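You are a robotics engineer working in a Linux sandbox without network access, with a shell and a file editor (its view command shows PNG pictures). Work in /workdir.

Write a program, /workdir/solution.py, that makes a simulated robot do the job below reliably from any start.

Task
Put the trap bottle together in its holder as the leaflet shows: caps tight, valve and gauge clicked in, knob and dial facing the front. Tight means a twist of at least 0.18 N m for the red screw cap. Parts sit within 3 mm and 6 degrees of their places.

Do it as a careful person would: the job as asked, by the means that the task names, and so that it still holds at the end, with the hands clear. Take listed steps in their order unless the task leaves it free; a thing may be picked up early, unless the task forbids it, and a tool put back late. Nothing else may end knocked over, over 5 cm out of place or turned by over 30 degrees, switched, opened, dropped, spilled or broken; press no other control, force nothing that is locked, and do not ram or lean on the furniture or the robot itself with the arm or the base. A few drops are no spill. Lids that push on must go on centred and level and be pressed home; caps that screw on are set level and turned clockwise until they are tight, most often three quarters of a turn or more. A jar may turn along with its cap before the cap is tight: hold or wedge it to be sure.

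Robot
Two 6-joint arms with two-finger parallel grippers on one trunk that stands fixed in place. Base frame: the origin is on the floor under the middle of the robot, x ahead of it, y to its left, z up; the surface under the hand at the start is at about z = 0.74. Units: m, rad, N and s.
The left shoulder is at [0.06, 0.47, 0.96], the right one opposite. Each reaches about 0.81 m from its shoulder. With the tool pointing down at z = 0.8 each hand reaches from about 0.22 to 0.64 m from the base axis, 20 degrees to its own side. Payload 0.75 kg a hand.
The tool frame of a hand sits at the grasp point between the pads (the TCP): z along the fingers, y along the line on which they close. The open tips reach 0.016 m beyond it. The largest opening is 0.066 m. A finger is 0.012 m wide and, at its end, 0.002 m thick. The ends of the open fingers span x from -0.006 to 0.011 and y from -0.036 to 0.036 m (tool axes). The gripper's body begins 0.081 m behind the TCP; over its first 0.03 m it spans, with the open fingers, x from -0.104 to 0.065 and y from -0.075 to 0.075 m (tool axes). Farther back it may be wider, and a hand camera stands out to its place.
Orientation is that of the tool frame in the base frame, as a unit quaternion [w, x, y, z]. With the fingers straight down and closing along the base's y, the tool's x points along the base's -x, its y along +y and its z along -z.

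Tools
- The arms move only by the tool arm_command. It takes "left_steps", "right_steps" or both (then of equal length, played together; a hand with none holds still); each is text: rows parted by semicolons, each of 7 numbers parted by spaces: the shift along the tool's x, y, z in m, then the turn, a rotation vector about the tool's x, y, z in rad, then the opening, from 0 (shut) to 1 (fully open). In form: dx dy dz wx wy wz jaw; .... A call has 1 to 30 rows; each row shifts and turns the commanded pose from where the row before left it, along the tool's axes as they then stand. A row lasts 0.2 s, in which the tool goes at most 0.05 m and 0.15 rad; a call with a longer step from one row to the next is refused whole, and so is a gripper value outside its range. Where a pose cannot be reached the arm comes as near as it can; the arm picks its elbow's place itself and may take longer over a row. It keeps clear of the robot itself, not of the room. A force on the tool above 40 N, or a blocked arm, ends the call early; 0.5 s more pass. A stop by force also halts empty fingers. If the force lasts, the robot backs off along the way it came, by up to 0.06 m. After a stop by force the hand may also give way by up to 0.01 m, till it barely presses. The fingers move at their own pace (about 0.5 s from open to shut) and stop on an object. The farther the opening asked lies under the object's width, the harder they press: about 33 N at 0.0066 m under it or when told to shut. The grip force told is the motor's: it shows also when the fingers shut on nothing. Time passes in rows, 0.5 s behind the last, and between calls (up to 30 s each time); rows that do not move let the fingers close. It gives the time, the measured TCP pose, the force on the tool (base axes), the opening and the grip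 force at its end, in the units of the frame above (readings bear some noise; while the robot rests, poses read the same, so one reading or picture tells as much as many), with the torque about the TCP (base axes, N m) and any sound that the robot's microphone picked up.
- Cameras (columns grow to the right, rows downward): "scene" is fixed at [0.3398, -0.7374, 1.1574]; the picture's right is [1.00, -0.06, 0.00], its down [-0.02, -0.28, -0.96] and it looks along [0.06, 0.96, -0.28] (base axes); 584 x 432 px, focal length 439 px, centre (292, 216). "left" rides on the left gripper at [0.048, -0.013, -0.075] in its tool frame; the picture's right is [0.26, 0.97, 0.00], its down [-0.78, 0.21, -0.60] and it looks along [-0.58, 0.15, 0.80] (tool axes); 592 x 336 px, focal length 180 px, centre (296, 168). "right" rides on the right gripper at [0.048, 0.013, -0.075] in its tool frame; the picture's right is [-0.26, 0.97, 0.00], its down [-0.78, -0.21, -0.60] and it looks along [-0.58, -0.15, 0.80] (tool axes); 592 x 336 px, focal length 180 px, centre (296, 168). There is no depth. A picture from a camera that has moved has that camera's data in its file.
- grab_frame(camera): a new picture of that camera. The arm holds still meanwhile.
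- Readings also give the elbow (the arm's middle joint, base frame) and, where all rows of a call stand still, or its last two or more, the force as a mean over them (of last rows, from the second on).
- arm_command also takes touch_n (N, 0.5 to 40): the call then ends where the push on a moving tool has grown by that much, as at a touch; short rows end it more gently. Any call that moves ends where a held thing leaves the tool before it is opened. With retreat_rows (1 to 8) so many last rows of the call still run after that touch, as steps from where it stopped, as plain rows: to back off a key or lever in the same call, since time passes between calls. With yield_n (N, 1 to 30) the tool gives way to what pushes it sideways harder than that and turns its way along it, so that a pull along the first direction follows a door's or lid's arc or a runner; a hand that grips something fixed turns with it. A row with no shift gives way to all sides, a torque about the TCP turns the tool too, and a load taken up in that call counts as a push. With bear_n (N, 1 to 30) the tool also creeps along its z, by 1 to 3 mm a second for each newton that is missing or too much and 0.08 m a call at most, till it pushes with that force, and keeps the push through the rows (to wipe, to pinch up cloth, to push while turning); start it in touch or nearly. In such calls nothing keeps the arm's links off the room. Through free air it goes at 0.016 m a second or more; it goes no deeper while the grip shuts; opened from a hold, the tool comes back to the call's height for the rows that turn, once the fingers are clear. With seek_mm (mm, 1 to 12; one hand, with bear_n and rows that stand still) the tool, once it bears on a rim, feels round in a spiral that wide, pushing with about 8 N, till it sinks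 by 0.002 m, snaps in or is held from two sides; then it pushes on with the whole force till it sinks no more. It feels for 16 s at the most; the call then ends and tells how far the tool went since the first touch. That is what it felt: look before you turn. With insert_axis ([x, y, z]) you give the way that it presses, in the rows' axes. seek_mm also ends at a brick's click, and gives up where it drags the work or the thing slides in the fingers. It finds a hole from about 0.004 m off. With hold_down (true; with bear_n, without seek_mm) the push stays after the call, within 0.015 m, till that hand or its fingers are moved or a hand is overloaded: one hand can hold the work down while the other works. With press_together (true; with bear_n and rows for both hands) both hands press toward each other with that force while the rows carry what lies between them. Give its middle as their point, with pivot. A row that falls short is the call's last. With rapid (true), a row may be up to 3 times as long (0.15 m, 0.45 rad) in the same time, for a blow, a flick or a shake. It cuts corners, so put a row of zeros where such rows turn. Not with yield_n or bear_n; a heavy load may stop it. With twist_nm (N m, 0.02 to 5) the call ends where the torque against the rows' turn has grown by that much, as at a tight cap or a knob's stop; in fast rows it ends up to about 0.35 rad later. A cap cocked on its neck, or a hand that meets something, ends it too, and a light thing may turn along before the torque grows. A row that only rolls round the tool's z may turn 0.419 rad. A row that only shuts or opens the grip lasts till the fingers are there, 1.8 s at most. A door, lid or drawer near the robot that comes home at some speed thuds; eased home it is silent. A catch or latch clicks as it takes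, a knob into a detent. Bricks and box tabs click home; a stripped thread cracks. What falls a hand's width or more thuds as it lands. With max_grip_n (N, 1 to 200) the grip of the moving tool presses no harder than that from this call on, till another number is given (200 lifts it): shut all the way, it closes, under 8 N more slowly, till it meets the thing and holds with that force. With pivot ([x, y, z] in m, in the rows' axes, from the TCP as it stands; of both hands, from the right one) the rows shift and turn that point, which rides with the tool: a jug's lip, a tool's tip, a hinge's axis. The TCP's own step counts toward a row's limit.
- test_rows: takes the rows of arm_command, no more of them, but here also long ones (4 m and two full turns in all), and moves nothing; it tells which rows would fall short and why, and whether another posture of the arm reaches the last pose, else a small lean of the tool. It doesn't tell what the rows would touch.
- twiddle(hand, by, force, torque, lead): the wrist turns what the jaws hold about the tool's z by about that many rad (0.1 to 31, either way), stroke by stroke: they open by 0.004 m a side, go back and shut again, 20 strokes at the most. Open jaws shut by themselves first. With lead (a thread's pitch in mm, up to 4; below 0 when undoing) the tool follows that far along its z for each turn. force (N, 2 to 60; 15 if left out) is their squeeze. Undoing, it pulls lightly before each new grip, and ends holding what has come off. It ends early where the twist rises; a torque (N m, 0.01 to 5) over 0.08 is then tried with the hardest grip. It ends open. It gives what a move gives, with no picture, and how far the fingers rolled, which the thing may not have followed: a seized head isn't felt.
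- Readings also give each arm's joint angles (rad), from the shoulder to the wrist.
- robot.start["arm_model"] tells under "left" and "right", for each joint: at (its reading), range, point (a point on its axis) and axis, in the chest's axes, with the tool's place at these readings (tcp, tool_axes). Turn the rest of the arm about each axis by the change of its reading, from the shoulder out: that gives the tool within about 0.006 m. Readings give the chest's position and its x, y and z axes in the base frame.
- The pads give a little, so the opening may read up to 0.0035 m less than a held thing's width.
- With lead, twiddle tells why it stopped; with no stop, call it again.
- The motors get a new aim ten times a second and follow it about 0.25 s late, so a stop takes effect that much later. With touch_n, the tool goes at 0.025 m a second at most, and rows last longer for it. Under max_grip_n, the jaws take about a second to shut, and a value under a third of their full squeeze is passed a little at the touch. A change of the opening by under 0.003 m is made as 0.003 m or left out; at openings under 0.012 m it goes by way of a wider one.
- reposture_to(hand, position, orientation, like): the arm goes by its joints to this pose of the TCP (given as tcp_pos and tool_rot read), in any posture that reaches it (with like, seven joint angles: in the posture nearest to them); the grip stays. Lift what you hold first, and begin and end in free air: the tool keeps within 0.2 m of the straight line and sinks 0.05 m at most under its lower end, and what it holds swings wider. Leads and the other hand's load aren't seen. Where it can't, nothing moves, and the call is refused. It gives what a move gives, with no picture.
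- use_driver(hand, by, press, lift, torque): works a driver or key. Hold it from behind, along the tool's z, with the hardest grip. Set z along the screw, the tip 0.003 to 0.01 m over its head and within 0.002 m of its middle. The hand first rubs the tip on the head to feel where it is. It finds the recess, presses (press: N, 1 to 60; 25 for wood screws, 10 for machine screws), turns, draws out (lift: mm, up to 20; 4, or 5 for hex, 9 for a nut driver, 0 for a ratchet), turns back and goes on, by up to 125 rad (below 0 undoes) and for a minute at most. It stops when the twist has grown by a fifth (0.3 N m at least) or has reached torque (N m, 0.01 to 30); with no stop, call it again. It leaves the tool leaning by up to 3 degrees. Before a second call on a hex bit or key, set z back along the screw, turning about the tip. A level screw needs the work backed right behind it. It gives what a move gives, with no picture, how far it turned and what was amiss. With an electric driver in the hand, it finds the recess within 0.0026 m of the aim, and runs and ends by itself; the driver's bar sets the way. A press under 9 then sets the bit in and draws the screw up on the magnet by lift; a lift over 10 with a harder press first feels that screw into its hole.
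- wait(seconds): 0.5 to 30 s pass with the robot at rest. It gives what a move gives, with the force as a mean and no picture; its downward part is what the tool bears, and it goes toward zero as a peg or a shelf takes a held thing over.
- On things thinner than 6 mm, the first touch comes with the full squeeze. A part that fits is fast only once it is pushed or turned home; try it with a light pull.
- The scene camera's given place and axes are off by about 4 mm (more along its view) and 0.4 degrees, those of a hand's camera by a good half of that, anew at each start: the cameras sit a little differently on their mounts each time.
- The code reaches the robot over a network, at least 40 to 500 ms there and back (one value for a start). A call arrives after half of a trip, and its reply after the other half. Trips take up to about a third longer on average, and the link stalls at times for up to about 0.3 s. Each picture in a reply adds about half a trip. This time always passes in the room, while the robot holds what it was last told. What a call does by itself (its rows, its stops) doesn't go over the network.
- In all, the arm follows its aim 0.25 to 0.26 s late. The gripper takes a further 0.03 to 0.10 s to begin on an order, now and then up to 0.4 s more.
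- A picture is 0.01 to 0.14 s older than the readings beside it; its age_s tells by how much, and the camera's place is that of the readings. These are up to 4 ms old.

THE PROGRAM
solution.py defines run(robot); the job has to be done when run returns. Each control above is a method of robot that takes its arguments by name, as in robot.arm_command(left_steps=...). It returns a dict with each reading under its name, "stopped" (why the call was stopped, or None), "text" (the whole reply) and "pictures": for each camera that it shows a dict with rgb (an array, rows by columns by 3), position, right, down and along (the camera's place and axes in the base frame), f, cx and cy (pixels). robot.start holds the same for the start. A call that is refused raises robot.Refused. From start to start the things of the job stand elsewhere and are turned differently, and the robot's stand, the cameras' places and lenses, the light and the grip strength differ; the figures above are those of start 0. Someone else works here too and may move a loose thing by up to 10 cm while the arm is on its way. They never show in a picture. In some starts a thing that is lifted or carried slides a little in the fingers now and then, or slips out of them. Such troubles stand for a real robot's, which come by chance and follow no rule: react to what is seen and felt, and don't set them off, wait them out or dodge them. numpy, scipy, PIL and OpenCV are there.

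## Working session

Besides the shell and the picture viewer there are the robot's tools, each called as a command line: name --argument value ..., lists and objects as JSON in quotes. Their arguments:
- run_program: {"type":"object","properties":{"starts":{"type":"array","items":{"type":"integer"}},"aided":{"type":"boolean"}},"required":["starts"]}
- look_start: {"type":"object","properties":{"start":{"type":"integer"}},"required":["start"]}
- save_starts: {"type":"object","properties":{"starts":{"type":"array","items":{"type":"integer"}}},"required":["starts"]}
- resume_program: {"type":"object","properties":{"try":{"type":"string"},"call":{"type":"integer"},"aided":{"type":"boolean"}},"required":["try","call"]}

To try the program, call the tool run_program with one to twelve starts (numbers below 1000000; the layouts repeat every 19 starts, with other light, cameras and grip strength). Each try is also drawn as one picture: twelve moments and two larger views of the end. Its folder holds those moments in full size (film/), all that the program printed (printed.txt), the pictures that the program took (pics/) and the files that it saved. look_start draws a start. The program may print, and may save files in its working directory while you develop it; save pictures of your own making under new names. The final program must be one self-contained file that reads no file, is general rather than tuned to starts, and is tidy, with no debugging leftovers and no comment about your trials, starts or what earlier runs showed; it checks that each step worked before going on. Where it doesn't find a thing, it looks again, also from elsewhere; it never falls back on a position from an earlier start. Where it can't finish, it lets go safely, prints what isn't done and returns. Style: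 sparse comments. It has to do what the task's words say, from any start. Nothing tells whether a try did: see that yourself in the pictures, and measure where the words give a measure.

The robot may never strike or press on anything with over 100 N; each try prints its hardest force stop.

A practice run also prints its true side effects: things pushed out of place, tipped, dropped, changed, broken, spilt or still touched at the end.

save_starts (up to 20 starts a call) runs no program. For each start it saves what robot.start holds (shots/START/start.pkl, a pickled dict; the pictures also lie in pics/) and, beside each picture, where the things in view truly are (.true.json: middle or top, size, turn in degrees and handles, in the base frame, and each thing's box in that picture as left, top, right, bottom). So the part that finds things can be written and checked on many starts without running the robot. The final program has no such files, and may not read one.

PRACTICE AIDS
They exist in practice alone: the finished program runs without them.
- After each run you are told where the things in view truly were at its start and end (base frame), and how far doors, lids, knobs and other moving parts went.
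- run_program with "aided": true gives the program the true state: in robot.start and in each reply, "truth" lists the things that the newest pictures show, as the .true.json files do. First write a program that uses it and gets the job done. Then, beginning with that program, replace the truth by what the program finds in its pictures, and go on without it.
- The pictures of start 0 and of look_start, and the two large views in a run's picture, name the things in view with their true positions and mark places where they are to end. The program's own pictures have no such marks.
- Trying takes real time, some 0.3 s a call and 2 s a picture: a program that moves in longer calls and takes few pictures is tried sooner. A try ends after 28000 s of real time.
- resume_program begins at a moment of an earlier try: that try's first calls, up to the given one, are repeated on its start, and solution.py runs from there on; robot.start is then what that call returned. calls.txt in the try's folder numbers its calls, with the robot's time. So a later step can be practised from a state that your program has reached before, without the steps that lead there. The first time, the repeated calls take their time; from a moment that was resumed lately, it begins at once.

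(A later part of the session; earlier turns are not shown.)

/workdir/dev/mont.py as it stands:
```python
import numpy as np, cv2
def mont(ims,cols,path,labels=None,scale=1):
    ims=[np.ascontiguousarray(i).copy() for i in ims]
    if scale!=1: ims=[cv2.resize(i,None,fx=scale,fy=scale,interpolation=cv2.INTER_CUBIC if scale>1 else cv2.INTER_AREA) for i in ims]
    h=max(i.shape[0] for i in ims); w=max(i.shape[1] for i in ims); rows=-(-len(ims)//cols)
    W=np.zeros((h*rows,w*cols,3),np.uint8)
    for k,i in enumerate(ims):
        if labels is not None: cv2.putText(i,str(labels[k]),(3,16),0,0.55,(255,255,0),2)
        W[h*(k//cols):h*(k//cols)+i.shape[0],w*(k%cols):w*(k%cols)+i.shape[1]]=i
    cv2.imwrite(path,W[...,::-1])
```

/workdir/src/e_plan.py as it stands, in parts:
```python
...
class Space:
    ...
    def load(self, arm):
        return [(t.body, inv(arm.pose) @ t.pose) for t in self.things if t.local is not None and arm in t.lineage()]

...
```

```bash
cd /workdir && cat src/e_plan.py dev/base.py dev/t10.py solution.py
```

```text
# ---------------------------------------------------------------- free space

FOREARM = Body(Round(0.04, -0.03, FORE + 0.03))
BENCH = Body(box(0.0, 1.0, -1.0, 1.0, 0.6, TABLE))
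PLATFORM = Body(box(-0.3, 0.19, -1.0, 1.0, 0.6, 0.84))
UNEXPLORED = Body(box(0.2, 0.7, -1.0, 1.0, 0.6, 0.925), box(0.69, 1.0, -1.0, 1.0, 0.6, 1.01))
FAR = 0.04


def apart(a, A, b, B):
    """The gap between two placed bodies, as far as it is small."""
    M = inv(A) @ B
    if norm(apply(M, b.middle) - a.middle) > a.radius + b.radius + FAR:
        return FAR
    gap = FAR
    for body, points in ((a, apply(M, b.skin)), (b, apply(inv(M), a.skin))):
        gap = body.distance(points[norm(points - body.middle, axis=1) < body.radius + FAR]).min(initial=gap)
    return gap


class Space:
    """Knows what stands where, and finds ways through it."""

    def __init__(self, arms, things):
        self.arms, self.things = arms, things
        self.room = [PLATFORM, UNEXPLORED]
        self.random = np.random.default_rng(0)

    def limbs(self, arm, q, gap):
        return [(hand_body(arm.hand, round(gap * 1000)), arm.tool_at(q)), (FOREARM, arm.shoulder @ links(q)[2])]

    def placed(self, arm, without=(), alone=False):
        """All that an arm must keep clear of."""
        bodies = [(t.body, t.pose) for t in self.things
                  if t.local is not None and not any(x is arm or x in without for x in t.lineage())]
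        for other in self.arms:
            if other is not arm and not alone:
                bodies += self.limbs(other, other.q, other.gap)
        return bodies

    def clearance(self, arm, path, gap, obstacles, load=(), enough=-1.0):
        """The least gap along a path of joint angles; load: bodies with their poses in the tool's frame."""
        least = FAR
        for q in path:
            moving = self.limbs(arm, q, gap)
            moving += [(body, moving[0][1] @ M) for body, M in load]
            points = np.vstack([apply(M, body.skin) for body, M in moving])
            least = min([least] + [part.distance(points).min() for part in self.room]
                        + [apart(*a, *b) for a in moving for b in obstacles])
            if least < enough:
                break
        return least

    def load(self, arm):
        return [(t.body, inv(arm.pose) @ t.pose) for t in self.things if t.local is not None and arm in t.lineage()]

    def travel(self, arm, goal, speed=0.2):
        """Moves through free air to a pose, by the joints."""
        obstacles, load = self.placed(arm), self.load(arm)
        start, end = arm.pose, arm.solve(goal)[0]
        need = min(0.025, self.clearance(arm, [arm.q, end], arm.jaw, obstacles, load) - 0.003)
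        for k in range(80):
            vias = [[], [raised(goal, 0.06)], [raised(start, 0.06)]][k] if k < 3 else [
                shift(*self.random.uniform([-0.1, -0.08, 0.02], [0.03, 0.08, 0.16]) * min(k / 20 + 0.5, 1.5)) @ M
                for M in (start, goal)]
            stops = [arm.q] + [np.clip(arm.solve(M)[0], Q_LOW, Q_HIGH) for M in vias] + [end]
            path = np.vstack([np.linspace(a, b, int(np.abs(b - a).max() / 0.06) + 2)[1:] for a, b in zip(stops, stops[1:])])
            if self.clearance(arm, self.random.permutation(path), arm.jaw, obstacles, load, need) >= need:
                if arm.track(path, speed):
                    raise Failed("the %s arm was stopped on its way" % arm.hand)
                return
        raise Failed("no free way for the %s arm" % arm.hand)
import sys,pickle,glob,os,time; sys.path.insert(0,'/workdir/dev')
for _f in sorted(glob.glob('/workdir/src/[a-z]_*.py')): exec(compile(open(_f).read(),_f,'exec'))
np.set_printoptions(precision=1,suppress=True,linewidth=170)
from mont import mont
class FakeRobot:
    def __init__(s,start): s.start=start
def fake(n): return FakeRobot(pickle.load(open(f'/workdir/shots/{n}/start.pkl','rb')))
def load_survey(path):
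    d=pickle.load(open(path,'rb')); R=FakeRobot(d['start']); A=[Arm(R,h) for h in ('left','right')]; V=[]; T={}
    for e in d['L']:
        for a in A: a.q,a.gap=e['arms'][a.hand]
        v=View(A[e['h']=='right'],e['pic'],A); v.rgb=e['pic']['rgb']; V.append(v)
        for t in e['truth'] or []: T[t['name']+str(t['centre'])]=t
    return A,V,list(T.values())
def overlay(v,things,scale=1,crop=None,others=None):
    im=cv2.resize(v.rgb,None,fx=scale,fy=scale,interpolation=cv2.INTER_CUBIC)
    for t in things:
        P,px,n,l,g=v.outline(t,others or things)
        for p,gl in zip(px*scale,g):
            x,y=int(p[0]),int(p[1]); r=max(scale//3,1); im[y:y+r,x:x+r]=(255,0,255) if gl else (0,255,0)
    if crop is not None:
        c=v.project(np.array(crop[0])); h=crop[1]*scale; im=cv2.getRectSubPix(im,(2*h,2*h),(float(np.clip(c[0],0,592))*scale,float(np.clip(c[1],0,336))*scale))
    return im
def truth_pose(t):
    y=rad(t.get('yaw',90)-90); n=t['name']; c=np.array(t['centre']); f=t['foot_top_z'][0]
    off={'three-neck bottle':(.0135,0),'vent valve':(.008,.017),'vacuum gauge':(0,.011),'long dip tube':(0,.118),'short outlet tube':(0,.032)}.get(n,(0,0))
    return standing(c[0]-off[0]*np.cos(y),c[1]-off[0]*np.sin(y),y,f+off[1])
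def calibrated(s,run='022'):
    A,V,T=load_survey(f'/workdir/runs/{run}_start{s}/survey.pkl')
    p=peaks(V,'blue',.02,.06,3)
    H=Thing('holder',HOLDER,None,standing(*p[0][:2],PI))
    fit(V,[H],{H:flat(.05,1e-4)},[32,20,12],A,match_blue)
    sd=fit(V,[H],{H:flat(.05,.3)},[12,10,8,6,4,2,1,0,0],A)
    return A,V,T,H
def make_things():
    S=Thing('stand',STAND,None,SAME); K=Thing('block',BLOCK,None,SAME)
    return dict(stand=[S,Thing('long',LONG_TUBE,S,shift(0,-.026,STAND_TOP)),Thing('short',SHORT_TUBE,S,shift(0,.026,STAND_TOP))],
        block=[K,Thing('valve',VALVE,K,shift(0,-.035,BLOCK_TOP)),Thing('gauge',GAUGE,K,shift(0,.03,BLOCK_TOP))],cap=[Thing('cap',CAP,None,SAME)],bottle=[Thing('bottle',BOTTLE,None,SAME)])
NAMES={'stand':'tube stand','block':'fitting','cap':'screw cap','bottle':'three','long':'long dip','short':'short out','valve':'vent valve','gauge':'vacuum gauge'}
def versus(known,T):
    P=[];Q=[];N=[]
    for t in known[1:]:
        c=[truth_pose(x) for x in T if NAMES[t.name] in x['name']]
        if c: M=min(c,key=lambda M:norm((M-t.pose)[:2,3])); P.append(t.pose[:2,3]); Q.append(M[:2,3]); N.append(t.name)
    P=np.array(P)@[1,1j]; Q=np.array(Q)@[1,1j]; p=P-P.mean(); q=Q-Q.mean(); k=(p@q.conj())/(q@q.conj())
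    return (abs(k)-1)*100,np.degrees(np.angle(k)),dict(zip(N,(p-k*q)*1e3)),P.mean()-Q.mean()
exec(open('/workdir/dev/base.py').read())
exec(open('/workdir/src/e_plan.py').read())
def find(V,fam,known,hs,ys,flips):
    T=fam[0]; res=[]
    for M in places(V,fam,SAME,hs,ys):
        if any(apart(T.body,M,k.body,k.pose)<-.004 or norm((M-k.pose)[:3,3])<.02 for k in known): continue
        T.local=M; vs=best_views(V,T,7); sc=[]
        for f in flips: T.local=M@turn(2,f); sc.append(likeness(vs,fam,known+fam))
        T.local=M@turn(2,flips[np.argmax(sc)]); fit(vs,fam,{T:flat(.005,.1)},[3,1.5,0],others=known+fam)
        res.append((likeness(vs,fam,known+fam),colour_share(vs,fam,known+fam),np.sort(sc)[-2:],T.local))
        if len(res)==3: break
    print('   ',T.name,[(round(a,2).item(),round(float(b),2),(c*100).round()) for a,b,c,d in res]); T.local=max(res,key=lambda r:r[0])[3]
for s in sys.argv[1:]:
    t0=time.time(); A,V,T,H=calibrated(s); F=make_things(); F['cap2']=[Thing('cap',CAP,None,SAME)]; print('--',s); known=[H]
    half=np.arange(0,PI,.06)
    for n,hs,ys,fl in (('stand',[.005,.132],half,[0,PI]),('block',[.026],half,[0,PI]),('cap',[.019],[0],[0]),('cap2',[.019],[0],[0]),('bottle',[0.001],[0],np.arange(0,2*PI,.13))):
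        find(V,F[n],known,hs,ys,fl); known+=F[n]
    loose={t:flat(.02,.1) if t.parent is None else np.array([.0005,.0005,.0003,.01,.01,.05]) for t in known}
    t1=time.time(); sd=fit(V,known,loose,[4,2,1,0,0],A)
    for a in A: print('  ',a.errors[:3]*1e3,np.degrees(a.errors[3:6]),np.degrees(a.errors[6:12]),a.errors[12:15]*1e3,np.degrees(a.errors[15:]))
    names={'stand':'tube stand','block':'fitting','cap':'screw cap','bottle':'three','long':'long dip','short':'short out','valve':'vent valve','gauge':'vacuum gauge'}
    E=[]
    for t in known[1:]:
        c=[truth_pose(x) for x in T if names[t.name] in x['name']]
        if c: M=min(c,key=lambda M:norm((M-t.pose)[:2,3])); E.append((t.name,(t.pose-M)[:3,3]*1e3,np.degrees(wrap(yaw_of(t.pose)-yaw_of(M)))))
    m=np.mean([e[1] for e in E],0)*[1,1,0]; print('   off',m,'holder',H.pose[:2,3]*1e3-m[:2],[(n,(d-m).round(1).tolist(),round(float(y),1)) for n,d,y in E])
    print('   slip',np.array([untwist(v.slip) for v in V]).std(0)*1e3,'time',t1-t0,time.time()-t1,[round(agreement(V,t,known)[0],2).item() for t in known])
    pickle.dump((A,V,T,known),open(f'/tmp/full{s}.pkl','wb'))
exec(open('/workdir/dev/base.py').read())
SURVEY=[(.42,.2,.98,-40,5,0),(.3,.38,.99,-30,40,0),(.46,.4,.98,-130,45,0),(.47,.24,.99,30,35,150),(.32,.01,.98,30,45,-150),(.28,-.03,.97,-10,40,0),(.4,.05,1.0,-70,50,-150),(.47,.02,.98,-90,40,-150),(.57,.22,.99,-100,50,150),(.4,.08,.98,-50,15,0)]
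def pose_for(a,x,y,z,h,l,r):
    s=-SIDE[a.hand]; return hand_pose([x,s*y,z],rad(s*h),rad(l),rad(s*r))
def run(robot):
    A=[Arm(robot,h) for h in ('left','right')]; S=Space(A,[]); L=[]; t0=time.time()
    park=lambda a:S.travel(a,pose_for(a,.33,.55,1.04,0,10,0))
    park(A[1])
    for a in A:
        for v in SURVEY:
            M=pose_for(a,*v); S.travel(a,M)
            g=robot.grab_frame(camera=a.hand)
            L.append(dict(h=a.hand,pic=g['pictures'][a.hand],truth=g.get('truth'),arms={b.hand:(b.q,b.gap) for b in A}))
        park(a)
    pickle.dump(dict(start=robot.start,L=L),open('survey.pkl','wb'))
    print(a.reply['clock'],time.time()-t0)
```

View /workdir/start0/pics/000_scene.png

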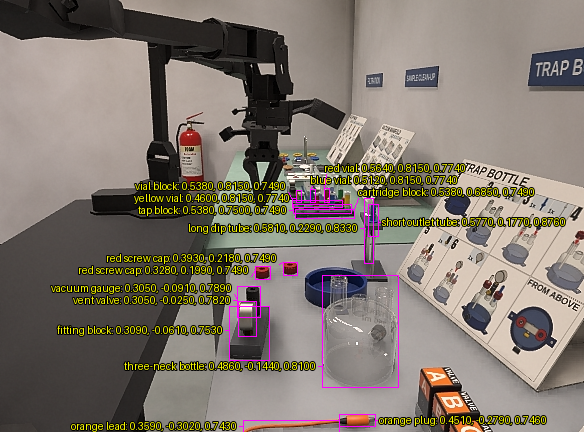

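```bash
cd /workdir && cat dev/ex2.py dev/see.py dev/mont.py; ls runs; ls /tmp/*.pkl; python3 - <<'E'
import json,glob,numpy as np
for s in range(19):
    T={}
    for f in glob.glob(f'/workdir/shots/{s}/pics/*.true.json'):
        d=json.load(open(f))
        d=d if isinstance(d,list) else d.get('things',d)
        for t in d:
            T[t['name']]=t
    print(s,[(n[:9],[round(c,3) for c in t['centre'][:2]],round(t.get('yaw',0))) for n,t in T.items() if any(k in n for k in ('bottle','stand','block','cap'))])
E
```

```text
import sys,pickle; sys.path.insert(0,'/workdir/dev')
for f in ('a_kin','b_arm'): exec(open(f'/workdir/src/{f}.py').read())
np.set_printoptions(precision=1,suppress=True,linewidth=170)
CAL={'left':np.r_[-.00553,.00113,-.00154,0,0,0,rad([-.14,-.1-.08,-.02+.08,-.34,-1.84,1.72]),.00043,-.001,-.00352,rad([.11,-.16,.02])],
     'right':np.r_[0,-.00064,-.00037,0,0,0,rad([-.13,.2-.08,-.5+.08,.47,.83,-.02]),.00007,-.0018,-.00237,rad([-.04,.09,0])]}
HOLDER=standing(.4817,.040,rad(180.1)); SEAT=raised(HOLDER,.007)
LOG=[]
def arms(robot):
    A={h:Arm(robot,h) for h in SIDE}
    for h in A: A[h].errors=CAL[h].copy()
    return A
def snap(a,tag=''):
    g=a.robot.grab_frame(camera=a.hand); LOG.append(dict(h=a.hand,q=a.q,gap=a.gap,pic=g['pictures'][a.hand],truth=g.get('truth'),tag=tag,C=a.pose@a.eye(),M=a.pose)); pickle.dump(LOG,open('log.pkl','wb')); return g.get('truth')
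def truth(robot,*names):
    g=robot.grab_frame(camera='scene')
    for t in g['truth']:
        if any(n in t['name'] for n in names): print('      truth',t['name'],t['centre'],t['yaw'],'tilt',t['tilt'],t['foot_top_z'])
def rep(a,goal,tag):
    M=a.pose; x=[l for l in a.reply['text'].split('\n') if not l.startswith(('left_','right_','chest','clock','left joints','right joints'))]
    print('%.0fs'%a.reply['clock'],tag,'err',(M-goal)[:3,3]*1e3,np.degrees(untwist(M@inv(goal))[3:]),'F',a.force,'T',(a.torque*100).round(),'gap %.1f'%(a.gap*1e3),a.reply[a.hand+'_finger_force'],a.reply['stopped'] or '',*x)
def carry(a,goal,speed=0.1,dyaw=None):
    S=a.pose; D=goal@inv(S); d=yaw_of(D) if dyaw is None else dyaw; n=30; out=[]
    rest=untwist(inv(turn(2,d)@S)@goal)[3:]
    for k in range(1,n+1):
        M=turn(2,d*k/n)@S@twist(np.r_[0,0,0,rest*k/n]); M[:3,3]=S[:3,3]+(goal-S)[:3,3]*k/n; out.append(M)
    return a.follow(out,speed)
import os
def stage(A,name,**extra):
    pickle.dump((  {h:{k:v for k,v in a.__dict__.items() if k!='robot'} for h,a in A.items()},extra),open(f'stage_{name}.pkl','wb'))
    print('== stage',name,'clock',max(a.reply['clock'] for a in A.values()))
def restore(robot,path):
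    S,extra=pickle.load(open(path,'rb')); A={}
    for h in S: a=Arm.__new__(Arm); a.__dict__.update(S[h]); a.robot=robot; A[h]=a
    return A,extra
def tr(robot,name,cam='scene'):
    g=robot.grab_frame(camera=cam)
    return [t for t in g['truth'] if name in t['name']]
def bottle_truth(robot):
    t=tr(robot,'three-neck')[0]; y=rad(t['yaw']-90); print('      bottle',t['centre'],t['yaw'],t['tilt'],t['foot_top_z'])
    return standing(t['centre'][0]-.0135*np.cos(y),t['centre'][1]-.0135*np.sin(y),y,t['foot_top_z'][0])
def go(a,goal,tag,speed=.1,settle=True,**k):
    a.line(goal,speed,**k); rep(a,goal,tag)
    if settle: 
        c=a.reply['clock']; o=a.settle(goal); rep(a,goal,'   settled %.1f in %.1fs'%(o*1e3,a.reply['clock']-c))
def show(robot,*names,cam='scene'):
    T=robot.grab_frame(camera=cam)['truth']
    for t in T:
        if any(n in t['name'] for n in names): print('      ',t['name'],t['centre'],t['yaw'],'tilt',t['tilt'],t['foot_top_z'])
    return T
SENT=[]
_send=Arm.send
def send(self,aims,**o):
    r=_send(self,aims,**o); SENT.append(dict(h=self.hand,aim=self.aim.copy(),q=self.q.copy(),F=self.force,T=self.torque,sag=self.sag.copy(),stop=r,o=o,t=self.reply['clock'])); pickle.dump(SENT,open('sent.pkl','wb')); return r
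Arm.send=send
def cap_truth(robot,near,cam='scene'):
    T=tr(robot,'screw cap',cam)
    if T:
        t=min(T,key=lambda t:norm(np.array(t['centre'][:2])-near[:2])); print('       cap',t['centre'],t['yaw'],'tilt',t['tilt'],t['foot_top_z']); return t
def view(a,eye,target,upx,row=-.35):
    """tool pose whose camera is at eye and sees target in the picture's upper part; upx: where the picture's down points"""
    z=np.subtract(target,eye); z/=norm(z); x=np.cross(upx,z); x/=norm(x)
    C=shift(*eye); C[:3,:3]=np.stack([x,np.cross(z,x),z],1)
    return C@turn(0,row)@inv(a.eye())
import sys,pickle; sys.path.insert(0,'/workdir/dev')
from mont import mont
L=pickle.load(open('/workdir/runs/%s/log.pkl'%sys.argv[1],'rb'))
I=[int(x) for x in sys.argv[2:]] or list(range(len(L)))
mont([L[i]['pic']['rgb'] for i in I],3,'/workdir/v/a.png',['%d %s %s'%(i,L[i]['h'],L[i]['tag']) for i in I])
print(len(L))
import numpy as np, cv2
def mont(ims,cols,path,labels=None,scale=1):
    ims=[np.ascontiguousarray(i).copy() for i in ims]
    if scale!=1: ims=[cv2.resize(i,None,fx=scale,fy=scale,interpolation=cv2.INTER_CUBIC if scale>1 else cv2.INTER_AREA) for i in ims]
    h=max(i.shape[0] for i in ims); w=max(i.shape[1] for i in ims); rows=-(-len(ims)//cols)
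    W=np.zeros((h*rows,w*cols,3),np.uint8)
    for k,i in enumerate(ims):
        if labels is not None: cv2.putText(i,str(labels[k]),(3,16),0,0.55,(255,255,0),2)
        W[h*(k//cols):h*(k//cols)+i.shape[0],w*(k%cols):w*(k%cols)+i.shape[1]]=i
    cv2.imwrite(path,W[...,::-1])
002_start5
003_start5
004_start5
005_start5
006_start5
007_start23
007_start5
008_start5
009_start5
010_start5
011_start5
012_start5
013_start5
014_start5
015_start5
016_start5
017_start5
018_start5
019_start5
020_start5
021_start5
022_start0
022_start1
022_start2
022_start3
022_start4
022_start5
/tmp/cal0.pkl
/tmp/cal1.pkl
/tmp/cal2.pkl
/tmp/cal3.pkl
/tmp/cal4.pkl
/tmp/cal5.pkl
/tmp/full0.pkl
/tmp/full1.pkl
/tmp/full2.pkl
/tmp/full3.pkl
/tmp/full4.pkl
/tmp/full5.pkl
0 [('three-nec', [0.486, -0.144], 141), ('red screw', [0.393, 0.218], -49), ('fitting b', [0.309, -0.061], -97), ('tap block', [0.538, 0.75], -90), ('cartridge', [0.538, 0.685], -90), ('vial bloc', [0.538, 0.815], -90)]
1 [('three-nec', [0.486, -0.099], 137), ('red screw', [0.407, 0.212], 112), ('tube stan', [0.518, 0.281], -58), ('fitting b', [0.314, -0.017], -86)]
2 [('three-nec', [0.599, -0.196], 170), ('red screw', [0.36, 0.005], -18), ('vial bloc', [0.588, 0.715], -90), ('tap block', [0.588, 0.65], -90), ('cartridge', [0.588, 0.585], -90), ('valve par', [0.498, 0.9], -90), ('fitting b', [0.347, -0.131], -87)]
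3 [('three-nec', [0.504, -0.19], 75), ('red screw', [0.374, 0.08], -108), ('fitting b', [0.317, -0.158], -91), ('tap block', [0.538, 0.7], -90), ('cartridge', [0.538, 0.635], -90), ('vial bloc', [0.538, 0.765], -90)]
4 [('three-nec', [0.586, -0.018], 53), ('red screw', [0.467, 0.324], -103), ('fitting b', [0.374, 0.06], -106), ('tube stan', [0.622, 0.299], -114)]
5 [('three-nec', [0.484, -0.227], -2), ('red screw', [0.349, 0.12], -97), ('fitting b', [0.302, -0.061], -85), ('tube stan', [0.577, 0.089], -78)]
6 [('three-nec', [0.443, -0.209], 14), ('red screw', [0.382, 0.181], -62), ('tube stan', [0.545, 0.209], -79), ('fitting b', [0.368, -0.031], -92)]
7 [('three-nec', [0.444, -0.173], 2), ('red screw', [0.347, 0.109], -165), ('fitting b', [0.312, -0.155], -102), ('tap block', [0.538, 0.7], -90), ('vial bloc', [0.538, 0.765], -90)]
8 [('three-nec', [0.492, -0.156], 124), ('red screw', [0.341, -0.011], -113), ('fitting b', [0.34, -0.179], -102), ('tap block', [0.538, 0.7], -90), ('cartridge', [0.538, 0.635], -90)]
9 [('three-nec', [0.523, -0.042], -64), ('red screw', [0.397, 0.112], -178), ('fitting b', [0.336, -0.03], -62), ('tube stan', [0.505, 0.307], -103)]
10 [('three-nec', [0.461, -0.201], 83), ('red screw', [0.35, -0.018], -177), ('tube stan', [0.496, 0.128], -107), ('fitting b', [0.325, -0.166], -72)]
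11 [('three-nec', [0.491, -0.18], 160), ('red screw', [0.396, 0.104], -179), ('fitting b', [0.347, -0.089], -89), ('tap block', [0.538, 0.7], -90), ('vial bloc', [0.538, 0.765], -90), ('cartridge', [0.538, 0.635], -90)]
12 [('three-nec', [0.477, -0.188], 172), ('red screw', [0.315, 0.143], -48), ('tube stan', [0.46, 0.235], -105), ('fitting b', [0.337, -0.111], -84)]
13 [('three-nec', [0.538, -0.173], -86), ('red screw', [0.388, 0.161], -86), ('tube stan', [0.551, 0.183], -71), ('fitting b', [0.357, -0.015], -91)]
14 [('three-nec', [0.51, -0.131], -84), ('red screw', [0.319, 0.118], -84), ('tube stan', [0.472, 0.256], -101), ('fitting b', [0.34, -0.155], -71)]
15 [('three-nec', [0.488, -0.181], 0), ('red screw', [0.392, 0.111], 95), ('fitting b', [0.331, -0.181], -101), ('tube stan', [0.461, 0.209], -97)]
16 [('three-nec', [0.514, -0.165], -27), ('red screw', [0.322, 0.097], 100), ('fitting b', [0.32, -0.109], -74), ('tap block', [0.538, 0.7], -90), ('vial bloc', [0.538, 0.765], -90), ('cartridge', [0.538, 0.635], -90)]
17 [('three-nec', [0.467, -0.207], 2), ('red screw', [0.363, 0.206], -39), ('fitting b', [0.341, -0.046], -120), ('vial bloc', [0.538, 0.765], -90), ('tap block', [0.538, 0.7], -90), ('cartridge', [0.538, 0.635], -90), ('valve par', [0.448, 0.95], -90)]
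18 [('three-nec', [0.53, -0.148], 169), ('red screw', [0.335, -0.006], 21), ('fitting b', [0.319, -0.125], -111), ('tap block', [0.538, 0.7], -90), ('vial bloc', [0.538, 0.765], -90), ('cartridge', [0.538, 0.635], -90)]
```

```bash
cd /workdir && ls runs/01[0-9]_start5 runs/020_start5 | head -80; for r in 011 012 013 014; do echo "=== $r"; cut -c1-190 runs/${r}_start5/printed.txt | head -60; done
```

```text
runs/010_start5:
calls.txt
film
film.png
log.pkl
pics
printed.txt
solution.py
stage_over.pkl
stage_seated.pkl

runs/011_start5:
calls.txt
film
film.png
log.pkl
pics
printed.txt
solution.py

runs/012_start5:
calls.txt
film
film.png
log.pkl
pics
printed.txt
solution.py
stage_tubes.pkl

runs/013_start5:
calls.txt
film
film.png
log.pkl
pics
printed.txt
solution.py

runs/014_start5:
calls.txt
film
film.png
log.pkl
pics
printed.txt
solution.py
stage_tubes.pkl

runs/015_start5:
calls.txt
film
film.png
log.pkl
pics
printed.txt
sent.pkl
solution.py
stage_on.pkl
stage_over.pkl

runs/016_start5:
calls.txt
film
film.png
log.pkl
pics
printed.txt
sent.pkl
solution.py
stage_cap1.pkl

runs/017_start5:
calls.txt
film
film.png
log.pkl
pics
printed.txt
sent.pkl
=== 011
long -0.97818797495112 0.4783523866439574 0.3448513654588852 -0.9132170575756899
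62s pre err [-0.2  0.7 -0.8] [ 0.2  0.2 -0.1] F [0.6 0.6 1.8] T [4. 4. 1.] gap 29.9 0.1 
62s    settled 0.2 in 0.8s err [-0.   0.1 -0.4] [ 0.1 -0.1  0.1] F [-0.3  0.9 -0.7] T [2. 0. 0.] gap 29.9 0.1 
65s at err [-0.  -0.1  0.3] [ 0.1 -0.2  0.1] F [ 0.4 -0.4  2.3] T [6. 7. 0.] gap 29.9 0.0 
65s    settled 0.2 in 0.0s err [-0.  -0.1  0.3] [ 0.1 -0.2  0.1] F [ 0.4 -0.4  2.3] T [6. 7. 0.] gap 29.9 0.0 
66s grip err [ 0.  -0.2  0. ] [ 0.1 -0.4 -0. ] F [ 0.9 -0.2  1.8] T [ 9.  4. -4.] gap 10.5 30.6 
       long dip tube [0.571, 0.114, 0.833] -78.0 tilt 1 [0.754, 0.912]
68s lift err [-1.4 -1.2 -0.4] [-0.3 -0.1 -0.3] F [-0.7  0.6 -2.2] T [-2. -7.  2.] gap 10.5 31.2 
       long dip tube [0.569, 0.113, 0.853] -78.0 tilt 0 [0.774, 0.932]
70s lift err [-3.7 -2.4  0.9] [-0.1  0.3 -1. ] F [-0.2  0.6 -2.8] T [ 3. -4.  0.] gap 10.5 31.1 
       long dip tube [0.567, 0.112, 0.97] -79.0 tilt 0 [0.89, 1.049]
79s over err [0.5 0.2 0.1] [-0.1 -0.   0.1] F [ 1.4 -0.5 -1.9] T [-3. -2. -6.] gap 10.5 31.0 
       long dip tube [0.483, 0.078, 0.977] -86.0 tilt 0 [0.898, 1.056]
84s down err [ 3.1 -1.4  2.7] [-0.7 -0.2  0.7] F [ 1.  -0.2  1.5] T [ 6.  4. -1.] gap 10.5 30.5 
Traceback (most recent call last):
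  File "solution.py", line 15, in run
    go(a,raised(P,.015),'down',.04); snap(a); snap(b); show(robot,name)
    ~~^^^^^^^^^^^^^^^^^^^^^^^^^^^^^
  File "<string>", line 44, in go
  File "<string>", line 130, in settle
  File "<string>", line 112, in follow
<run_path>.Failed: the left arm cannot follow its path
=== 012
long 1.0 1.0 1.0 0.7458481091554969
61s pre err [-0.4 -0.2 -0.2] [ 0.1  0.2 -0.2] F [ 0.4 -1.   2.2] T [0. 6. 1.] gap 29.9 0.1 
61s    settled 0.5 in 0.0s err [-0.4 -0.2 -0.2] [ 0.1  0.2 -0.2] F [ 0.4 -1.   2.2] T [0. 6. 1.] gap 29.9 0.1 
63s at err [0.2 0.8 0. ] [0.  0.1 0.2] F [ 0.7 -1.1  1.5] T [ 5.  8. -1.] gap 29.9 0.1 
64s    settled 0.8 in 0.8s err [ 0.6 -0.4  0.4] [-0.4 -0.2  0.1] F [ 0.5 -0.4 -0.2] T [-4. -3.  5.] gap 29.9 0.0 
65s grip err [ 0.2 -0.7  0.3] [-0.4 -0.1 -0. ] F [-0.  -0.5 -0.1] T [-1. -4.  4.] gap 10.5 30.9 
       long dip tube [0.571, 0.114, 0.833] -78.0 tilt 0 [0.754, 0.912]
67s lift err [ 0.1  0.8 -1.6] [ 0.1 -0.   0.3] F [ 0.3 -0.5 -2.7] T [-2. -5.  0.] gap 10.5 31.2 
       long dip tube [0.571, 0.116, 0.851] -78.0 tilt 1 [0.772, 0.93]
70s lift err [-1.9 -1.8  0.5] [-0.4  0.3 -0.2] F [ 0.9  0.6 -2.5] T [-4. -3.  1.] gap 10.5 31.2 
       long dip tube [0.569, 0.114, 0.968] -78.0 tilt 0 [0.889, 1.048]
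75s over err [ 0.1 -0.2 -0. ] [-0.1 -0.  -0. ] F [ 0.8 -1.1 -0.1] T [-3. 10.  2.] gap 10.5 30.7 
       long dip tube [0.483, 0.079, 0.976] -86.0 tilt 0 [0.897, 1.055]
79s down err [ 1.3  0.  -1.1] [-0.1  0.1  0.2] F [-0.3 -0.4  1.3] T [3. 2. 1.] gap 10.5 31.4 
81s    settled 0.6 in 1.6s err [-0.4 -0.2 -0.8] [-0.1  0.3 -0.2] F [-4.5  3.3 -0.8] T [-3. -5.  2.] gap 10.5 31.0 
       long dip tube [0.481, 0.078, 0.863] -86.0 tilt 0 [0.784, 0.942]
83s down err [ 2.4 -0.7  5.2] [-0.3 -0.7 -0.1] F [-1.   0.7  6.1] T [12. 16.  2.] gap 10.5 30.8 
       long dip tube [0.484, 0.078, 0.852] -86.0 tilt 1 [0.773, 0.931]
85s open err [ 2.2 -0.5  2.9] [-0.1 -0.8 -0.2] F [-0.8  0.5 -0.5] T [-1.  0. -2.] gap 29.6 0.0 
86s up err [-0.1 -0.3  1.2] [-0.3 -0.1  0.1] F [ 0.2  1.4 -2.7] T [-6. -2. -3.] gap 29.6 0.1 
       three-neck bottle [0.47, 0.04, 0.816] -90.0 tilt 0 [0.746, 0.886]
       long dip tube [0.484, 0.078, 0.852] -86.0 tilt 1 [0.773, 0.931]
short 1.0 1.0 1.0 1.0
90s pre err [-0.8 -1.4 -1. ] [-0.2  0.1 -0.1] F [ 0.2 -0.7  1.2] T [7. 2. 2.] gap 29.6 0.0 
91s    settled 0.7 in 0.8s err [-0.4  0.4 -0.6] [ 0.5  0.1 -0. ] F [ 0.5  0.7 -2.2] T [-2. -1. -2.] gap 29.6 0.0 
93s at err [-0.2 -0.5 -0.6] [ 0.2  0.3 -0. ] F [ 1.4 -1.3  1. ] T [4. 6. 8.] gap 29.6 0.0 
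93s    settled 0.6 in 0.0s err [-0.2 -0.5 -0.6] [ 0.2  0.3 -0. ] F [ 1.4 -1.3  1. ] T [4. 6. 8.] gap 29.6 0.0 
94s grip err [ 0.6 -0.8 -1.9] [-0.2 -0.1  0.1] F [ 0.7 -1.3  5.4] T [ 7. 21. -5.] gap 10.5 30.7 
       short outlet tube [0.583, 0.062, 0.876] -78.0 tilt 0 [0.84, 0.912]
96s lift err [-0.8 -0.1 -2.3] [-0.2 -0.1  0.1] F [ 0.2 -1.1 -2.5] T [-6. -4.  2.] gap 10.5 31.1 
       short outlet tube [0.582, 0.064, 0.896] -78.0 tilt 0 [0.86, 0.932]
97s lift err [-0.3  0.5  0.7] [-0.1  0.  -0.1] F [-0.7  1.  -3.2] T [-3. -5.  3.] gap 10.5 31.1 
       short outlet tube [0.582, 0.064, 0.929] -78.0 tilt 0 [0.893, 0.965]
102s over err [0.3 0.4 0.8] [ 0.  -0.1  0.1] F [-0.7  0.4 -1.8] T [ 5. -1. -7.] gap 10.5 30.8 
       short outlet tube [0.483, 0.003, 0.937] -88.0 tilt 0 [0.901, 0.973]
104s down err [-0.1  0.2 -1. ] [-0.4  0.1  0.2] F [ 0.  -0.8  2.2] T [3. 6. 0.] gap 10.5 30.9 
104s    settled 0.6 in 0.0s err [-0.1  0.2 -1. ] [-0.4  0.1  0.2] F [ 0.  -0.8  2.2] T [3. 6. 0.] gap 10.5 30.9 
       short outlet tube [0.483, 0.003, 0.907] -88.0 tilt 0 [0.871, 0.944]
106s down err [0.4 0.1 3.1] [-0.1 -0.3 -0.1] F [-2.5  2.9  3.6] T [-12.  -1.   2.] gap 10.5 31.1 
       short outlet tube [0.483, 0.003, 0.895] -88.0 tilt 0 [0.859, 0.931]
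107s open err [ 1.  -0.4  1.6] [-0.3 -0.5 -0.1] F [ 1.6 -1.9  0.4] T [2. 4. 2.] gap 29.6 0.0 
109s up err [-0.4  0.   0.1] [-0.3 -0.2  0.1] F [-0.2  0.4 -2.6] T [-3. -5. -2.] gap 29.6 0.0 
       three-neck bottle [0.47, 0.04, 0.816] -90.0 tilt 0 [0.746, 0.886]
       short outlet tube [0.483, 0.003, 0.895] -88.0 tilt 0 [0.859, 0.931]
== stage tubes clock 108.8
=== 013
109s pre err [0.5 0.2 0.7] [0.1 0.  0.1] F [-5.1  5.  -0.8] T [-4. -1.  1.] gap 29.6 0.2 
111s at err [0.  0.3 0.8] [-0.   0.2  0.1] F [ 1.7 -1.3  2. ] T [ 8.  5. -2.] gap 29.6 0.1 
111s    settled 0.5 in 0.0s err [0.  0.3 0.8] [-0.   0.2  0.1] F [ 1.7 -1.3  2. ] T [ 8.  5. -2.] gap 29.6 0.1 
112s grip err [ 0.1  0.9 -0. ] [0.1 0.3 0.2] F [0.2 0.3 2.5] T [18.  4.  2.] gap 10.5 30.9 
       short outlet tube [0.484, 0.002, 0.895] -88.0 tilt 1 [0.859, 0.931]
113s push 4 err [ 0.   1.  -0.1] [-0.1  0.2  0.2] F [ 2.9 -2.6 10.8] T [-1. -7. -1.] gap 10.5 31.0 
       short outlet tube [0.484, 0.002, 0.895] -88.0 tilt 1 [0.859, 0.931]
114s push 8 err [-0.3  1.4 -0.2] [0.1 0.4 0.2] F [ 0.4  0.2 10.6] T [-20. -14.   1.] gap 10.5 30.9 
       short outlet tube [0.483, 0.003, 0.895] -88.0 tilt 1 [0.859, 0.931]
115s push 12 err [-0.7  2.1 -0.6] [0.2 0.6 0.3] F [ 1.6 -2.6 14.3] T [-24. -21.   2.] gap 10.5 31.4 
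       short outlet tube [0.483, 0.003, 0.894] -88.0 tilt 1 [0.858, 0.931]
115s push 16 err [-1.   2.6 -0.8] [0.4 0.7 0.2] F [ 3.9 -4.4 17.6] T [-28. -23.  -3.] gap 10.5 31.3 
       short outlet tube [0.483, 0.004, 0.894] -89.0 tilt 2 [0.858, 0.931]
116s push 20 err [-2.7  4.4 -2.5] [1.  1.3 0.3] F [ 2.1 -2.9 20.3] T [-24. -27.   1.] gap 10.5 30.9 
       short outlet tube [0.481, 0.005, 0.893] -89.0 tilt 3 [0.856, 0.929]
117s push 25 err [-3.4  4.7 -3.5] [1.3 1.4 0.2] F [ 8.2 -7.9 22.7] T [-15. -18.  -3.] gap 10.5 31.0 
       short outlet tube [0.48, 0.005, 0.892] -90.0 tilt 3 [0.855, 0.928]
118s push 30 err [-4.   5.  -4.3] [1.4 1.6 0.2] F [ 9.2 -9.3 23.9] T [-31. -32.   3.] gap 10.9 30.7 
       short outlet tube [0.48, 0.005, 0.891] -91.0 tilt 4 [0.854, 0.928]
Traceback (most recent call last):
  File "solution.py", line 13, in run
    a.line(a.pose,free=False); rep(a,P,'relax'); a.grip(.03); go(a,raised(P,.045),'up',settle=False); show(robot,name,'bottle')
    ~~~~~~^^^^^^^^^^^^^^^^^^^
  File "<string>", line 119, in line
  File "<string>", line 113, in follow
  File "<string>", line 99, in track
  File "<string>", line 81, in send
Refused: row 1 steps farther than a row can; nothing moved
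=== 014
109s pre err [0.5 0.2 0.7] [0.1 0.  0.1] F [-5.1  5.  -0.8] T [-4. -1.  1.] gap 29.6 0.2 
111s at err [0.  0.3 0.8] [-0.   0.2  0.1] F [ 1.7 -1.3  2. ] T [ 8.  5. -2.] gap 29.6 0.1 
111s    settled 0.5 in 0.0s err [0.  0.3 0.8] [-0.   0.2  0.1] F [ 1.7 -1.3  2. ] T [ 8.  5. -2.] gap 29.6 0.1 
112s grip err [ 0.1  0.9 -0. ] [0.1 0.3 0.2] F [0.2 0.3 2.5] T [18.  4.  2.] gap 10.5 30.9 
       short outlet tube [0.484, 0.002, 0.895] -88.0 tilt 1 [0.859, 0.931]
113s push 4 err [ 0.   1.  -0.1] [-0.1  0.2  0.2] F [ 2.9 -2.6 10.8] T [-1. -7. -1.] gap 10.5 31.0 
       short outlet tube [0.484, 0.002, 0.895] -88.0 tilt 1 [0.859, 0.931]
114s push 8 err [-0.1  1.3 -0.1] [0.1 0.3 0.2] F [ 0.4  0.  10. ] T [-24. -19.   3.] gap 10.5 30.9 
       short outlet tube [0.484, 0.003, 0.895] -88.0 tilt 1 [0.859, 0.931]
115s push 12 err [-0.6  2.1 -0.5] [0.2 0.6 0.3] F [ 2.8 -3.  13.4] T [-25. -25.   1.] gap 10.5 30.9 
       short outlet tube [0.483, 0.003, 0.894] -88.0 tilt 1 [0.858, 0.931]
115s push 16 err [-0.9  2.6 -0.9] [0.4 0.7 0.2] F [ 3.7 -4.  16.5] T [-29. -23.   1.] gap 10.5 31.2 
       short outlet tube [0.483, 0.004, 0.894] -89.0 tilt 2 [0.858, 0.931]
116s push 20 err [-2.5  4.  -2.1] [1.  1.2 0.2] F [ 2.7 -2.  19.2] T [-26. -27.   0.] gap 10.5 30.8 
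       short outlet tube [0.481, 0.005, 0.893] -89.0 tilt 3 [0.856, 0.93]
117s push 25 err [-3.5  4.7 -3.7] [1.3 1.3 0.2] F [ 7.1 -8.5 23.5] T [-12. -14.  -5.] gap 10.5 31.3 
       short outlet tube [0.48, 0.005, 0.891] -90.0 tilt 3 [0.855, 0.928]
118s push 30 err [-3.9  4.9 -4.5] [1.4 1.5 0.2] F [ 9.  -8.7 25.5] T [-27. -33.   0.] gap 10.5 30.7 
       short outlet tube [0.48, 0.005, 0.891] -90.0 tilt 4 [0.854, 0.928]
120s relax err [-4.2  4.1 -5. ] [1.3 1.5 0.2] F [ 3.1 -3.7  2.5] T [ 6. -6.  4.] gap 10.5 30.4 
122s up err [-0.   1.  -0.9] [ 0.4 -0.1  0. ] F [-0.3  0.5 -2.1] T [-9. -5. -1.] gap 29.6 0.1 
       three-neck bottle [0.468, 0.042, 0.816] -91.0 tilt 0 [0.746, 0.886]
       short outlet tube [0.48, 0.005, 0.891] -90.0 tilt 4 [0.854, 0.928]
124s pre err [ 0.  -0.2  2.5] [-0.5  0.1  0.3] F [ 4.8 -3.6  0.4] T [4. 7. 4.] gap 29.6 0.1 
126s at err [ 0.3 -0.8  0.4] [ 0.1 -0.2 -0.3] F [ 2.5 -1.   2. ] T [4. 4. 0.] gap 29.6 0.1 
129s    settled 0.3 in 3.2s err [-0.3 -0.1  0.1] [-0.   0.1 -0.1] F [-1.4  1.7  0.1] T [-1. -8. -3.] gap 29.6 0.0 
130s grip err [-0.3  0.1 -0.2] [-0.1  0.2  0. ] F [-2.1  2.2  0.9] T [ -2. -15.  -6.] gap 10.5 30.9 
       long dip tube [0.483, 0.079, 0.852] -89.0 tilt 1 [0.773, 0.931]
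131s push 4 err [-0.7  0.6 -0.4] [ 0.3  0.1 -0. ] F [ 0.2 -1.1  6.9] T [-17. -14.  -4.] gap 10.5 31.1 
       long dip tube [0.482, 0.079, 0.852] -89.0 tilt 0 [0.772, 0.931]
132s push 8 err [-0.9  0.8 -0.7] [0.3 0.3 0.1] F [ 2.5 -2.5  8.8] T [ -6. -17.   0.] gap 10.5 31.5 
       long dip tube [0.482, 0.079, 0.851] -89.0 tilt 0 [0.772, 0.93]
133s push 12 err [-2.1  2.2 -4.6] [ 1.   0.8 -0. ] F [ 2.5 -3.4 12.1] T [-12.   0.  -2.] gap 10.5 31.0 
       long dip tube [0.481, 0.08, 0.847] -89.0 tilt 1 [0.768, 0.926]
134s push 16 err [-2.1  2.6 -4.6] [0.9 1.  0. ] F [ 2.6 -2.7 16.1] T [-23. -18.   2.] gap 10.5 31.0 
       long dip tube [0.481, 0.08, 0.847] -88.0 tilt 1 [0.768, 0.927]
135s push 20 err [-2.2  3.  -4.6] [1. 1. 0.] F [ 6.4 -3.7 19.3] T [-18. -13.   1.] gap 10.5 31.3 
       long dip tube [0.481, 0.08, 0.847] -88.0 tilt 1 [0.768, 0.927]
135s push 25 err [-3.1  4.5 -5.8] [1.3 1.6 0.2] F [ 6.4 -4.9 21.9] T [-23. -18.   3.] gap 10.5 30.8 
       long dip tube [0.48, 0.081, 0.848] -89.0 tilt 2 [0.768, 0.927]
136s push 30 err [-3.7  6.  -6.7] [1.7 1.8 0.2] F [ 8.1 -7.8 29.2] T [-16.  -5.  -3.] gap 10.5 31.2 
       long dip tube [0.48, 0.082, 0.848] -89.0 tilt 2 [0.768, 0.927]
138s relax err [-4.4  5.3 -7. ] [1.7 1.8 0.1] F [ 3.8 -3.2 -2.5] T [-16.  -9.   1.] gap 10.5 30.5 
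140s up err [ 0.1 -0.3  1.2] [-0.1 -0.1 -0. ] F [-0.8 -0.3 -2.4] T [-3. -1. -6.] gap 30.6 0.1 
       three-neck bottle [0.469, 0.041, 0.816] -88.0 tilt 0 [0.746, 0.886]
       long dip tube [0.481, 0.078, 0.847] -87.0 tilt 1 [0.768, 0.926]
== stage tubes clock 140.5
```

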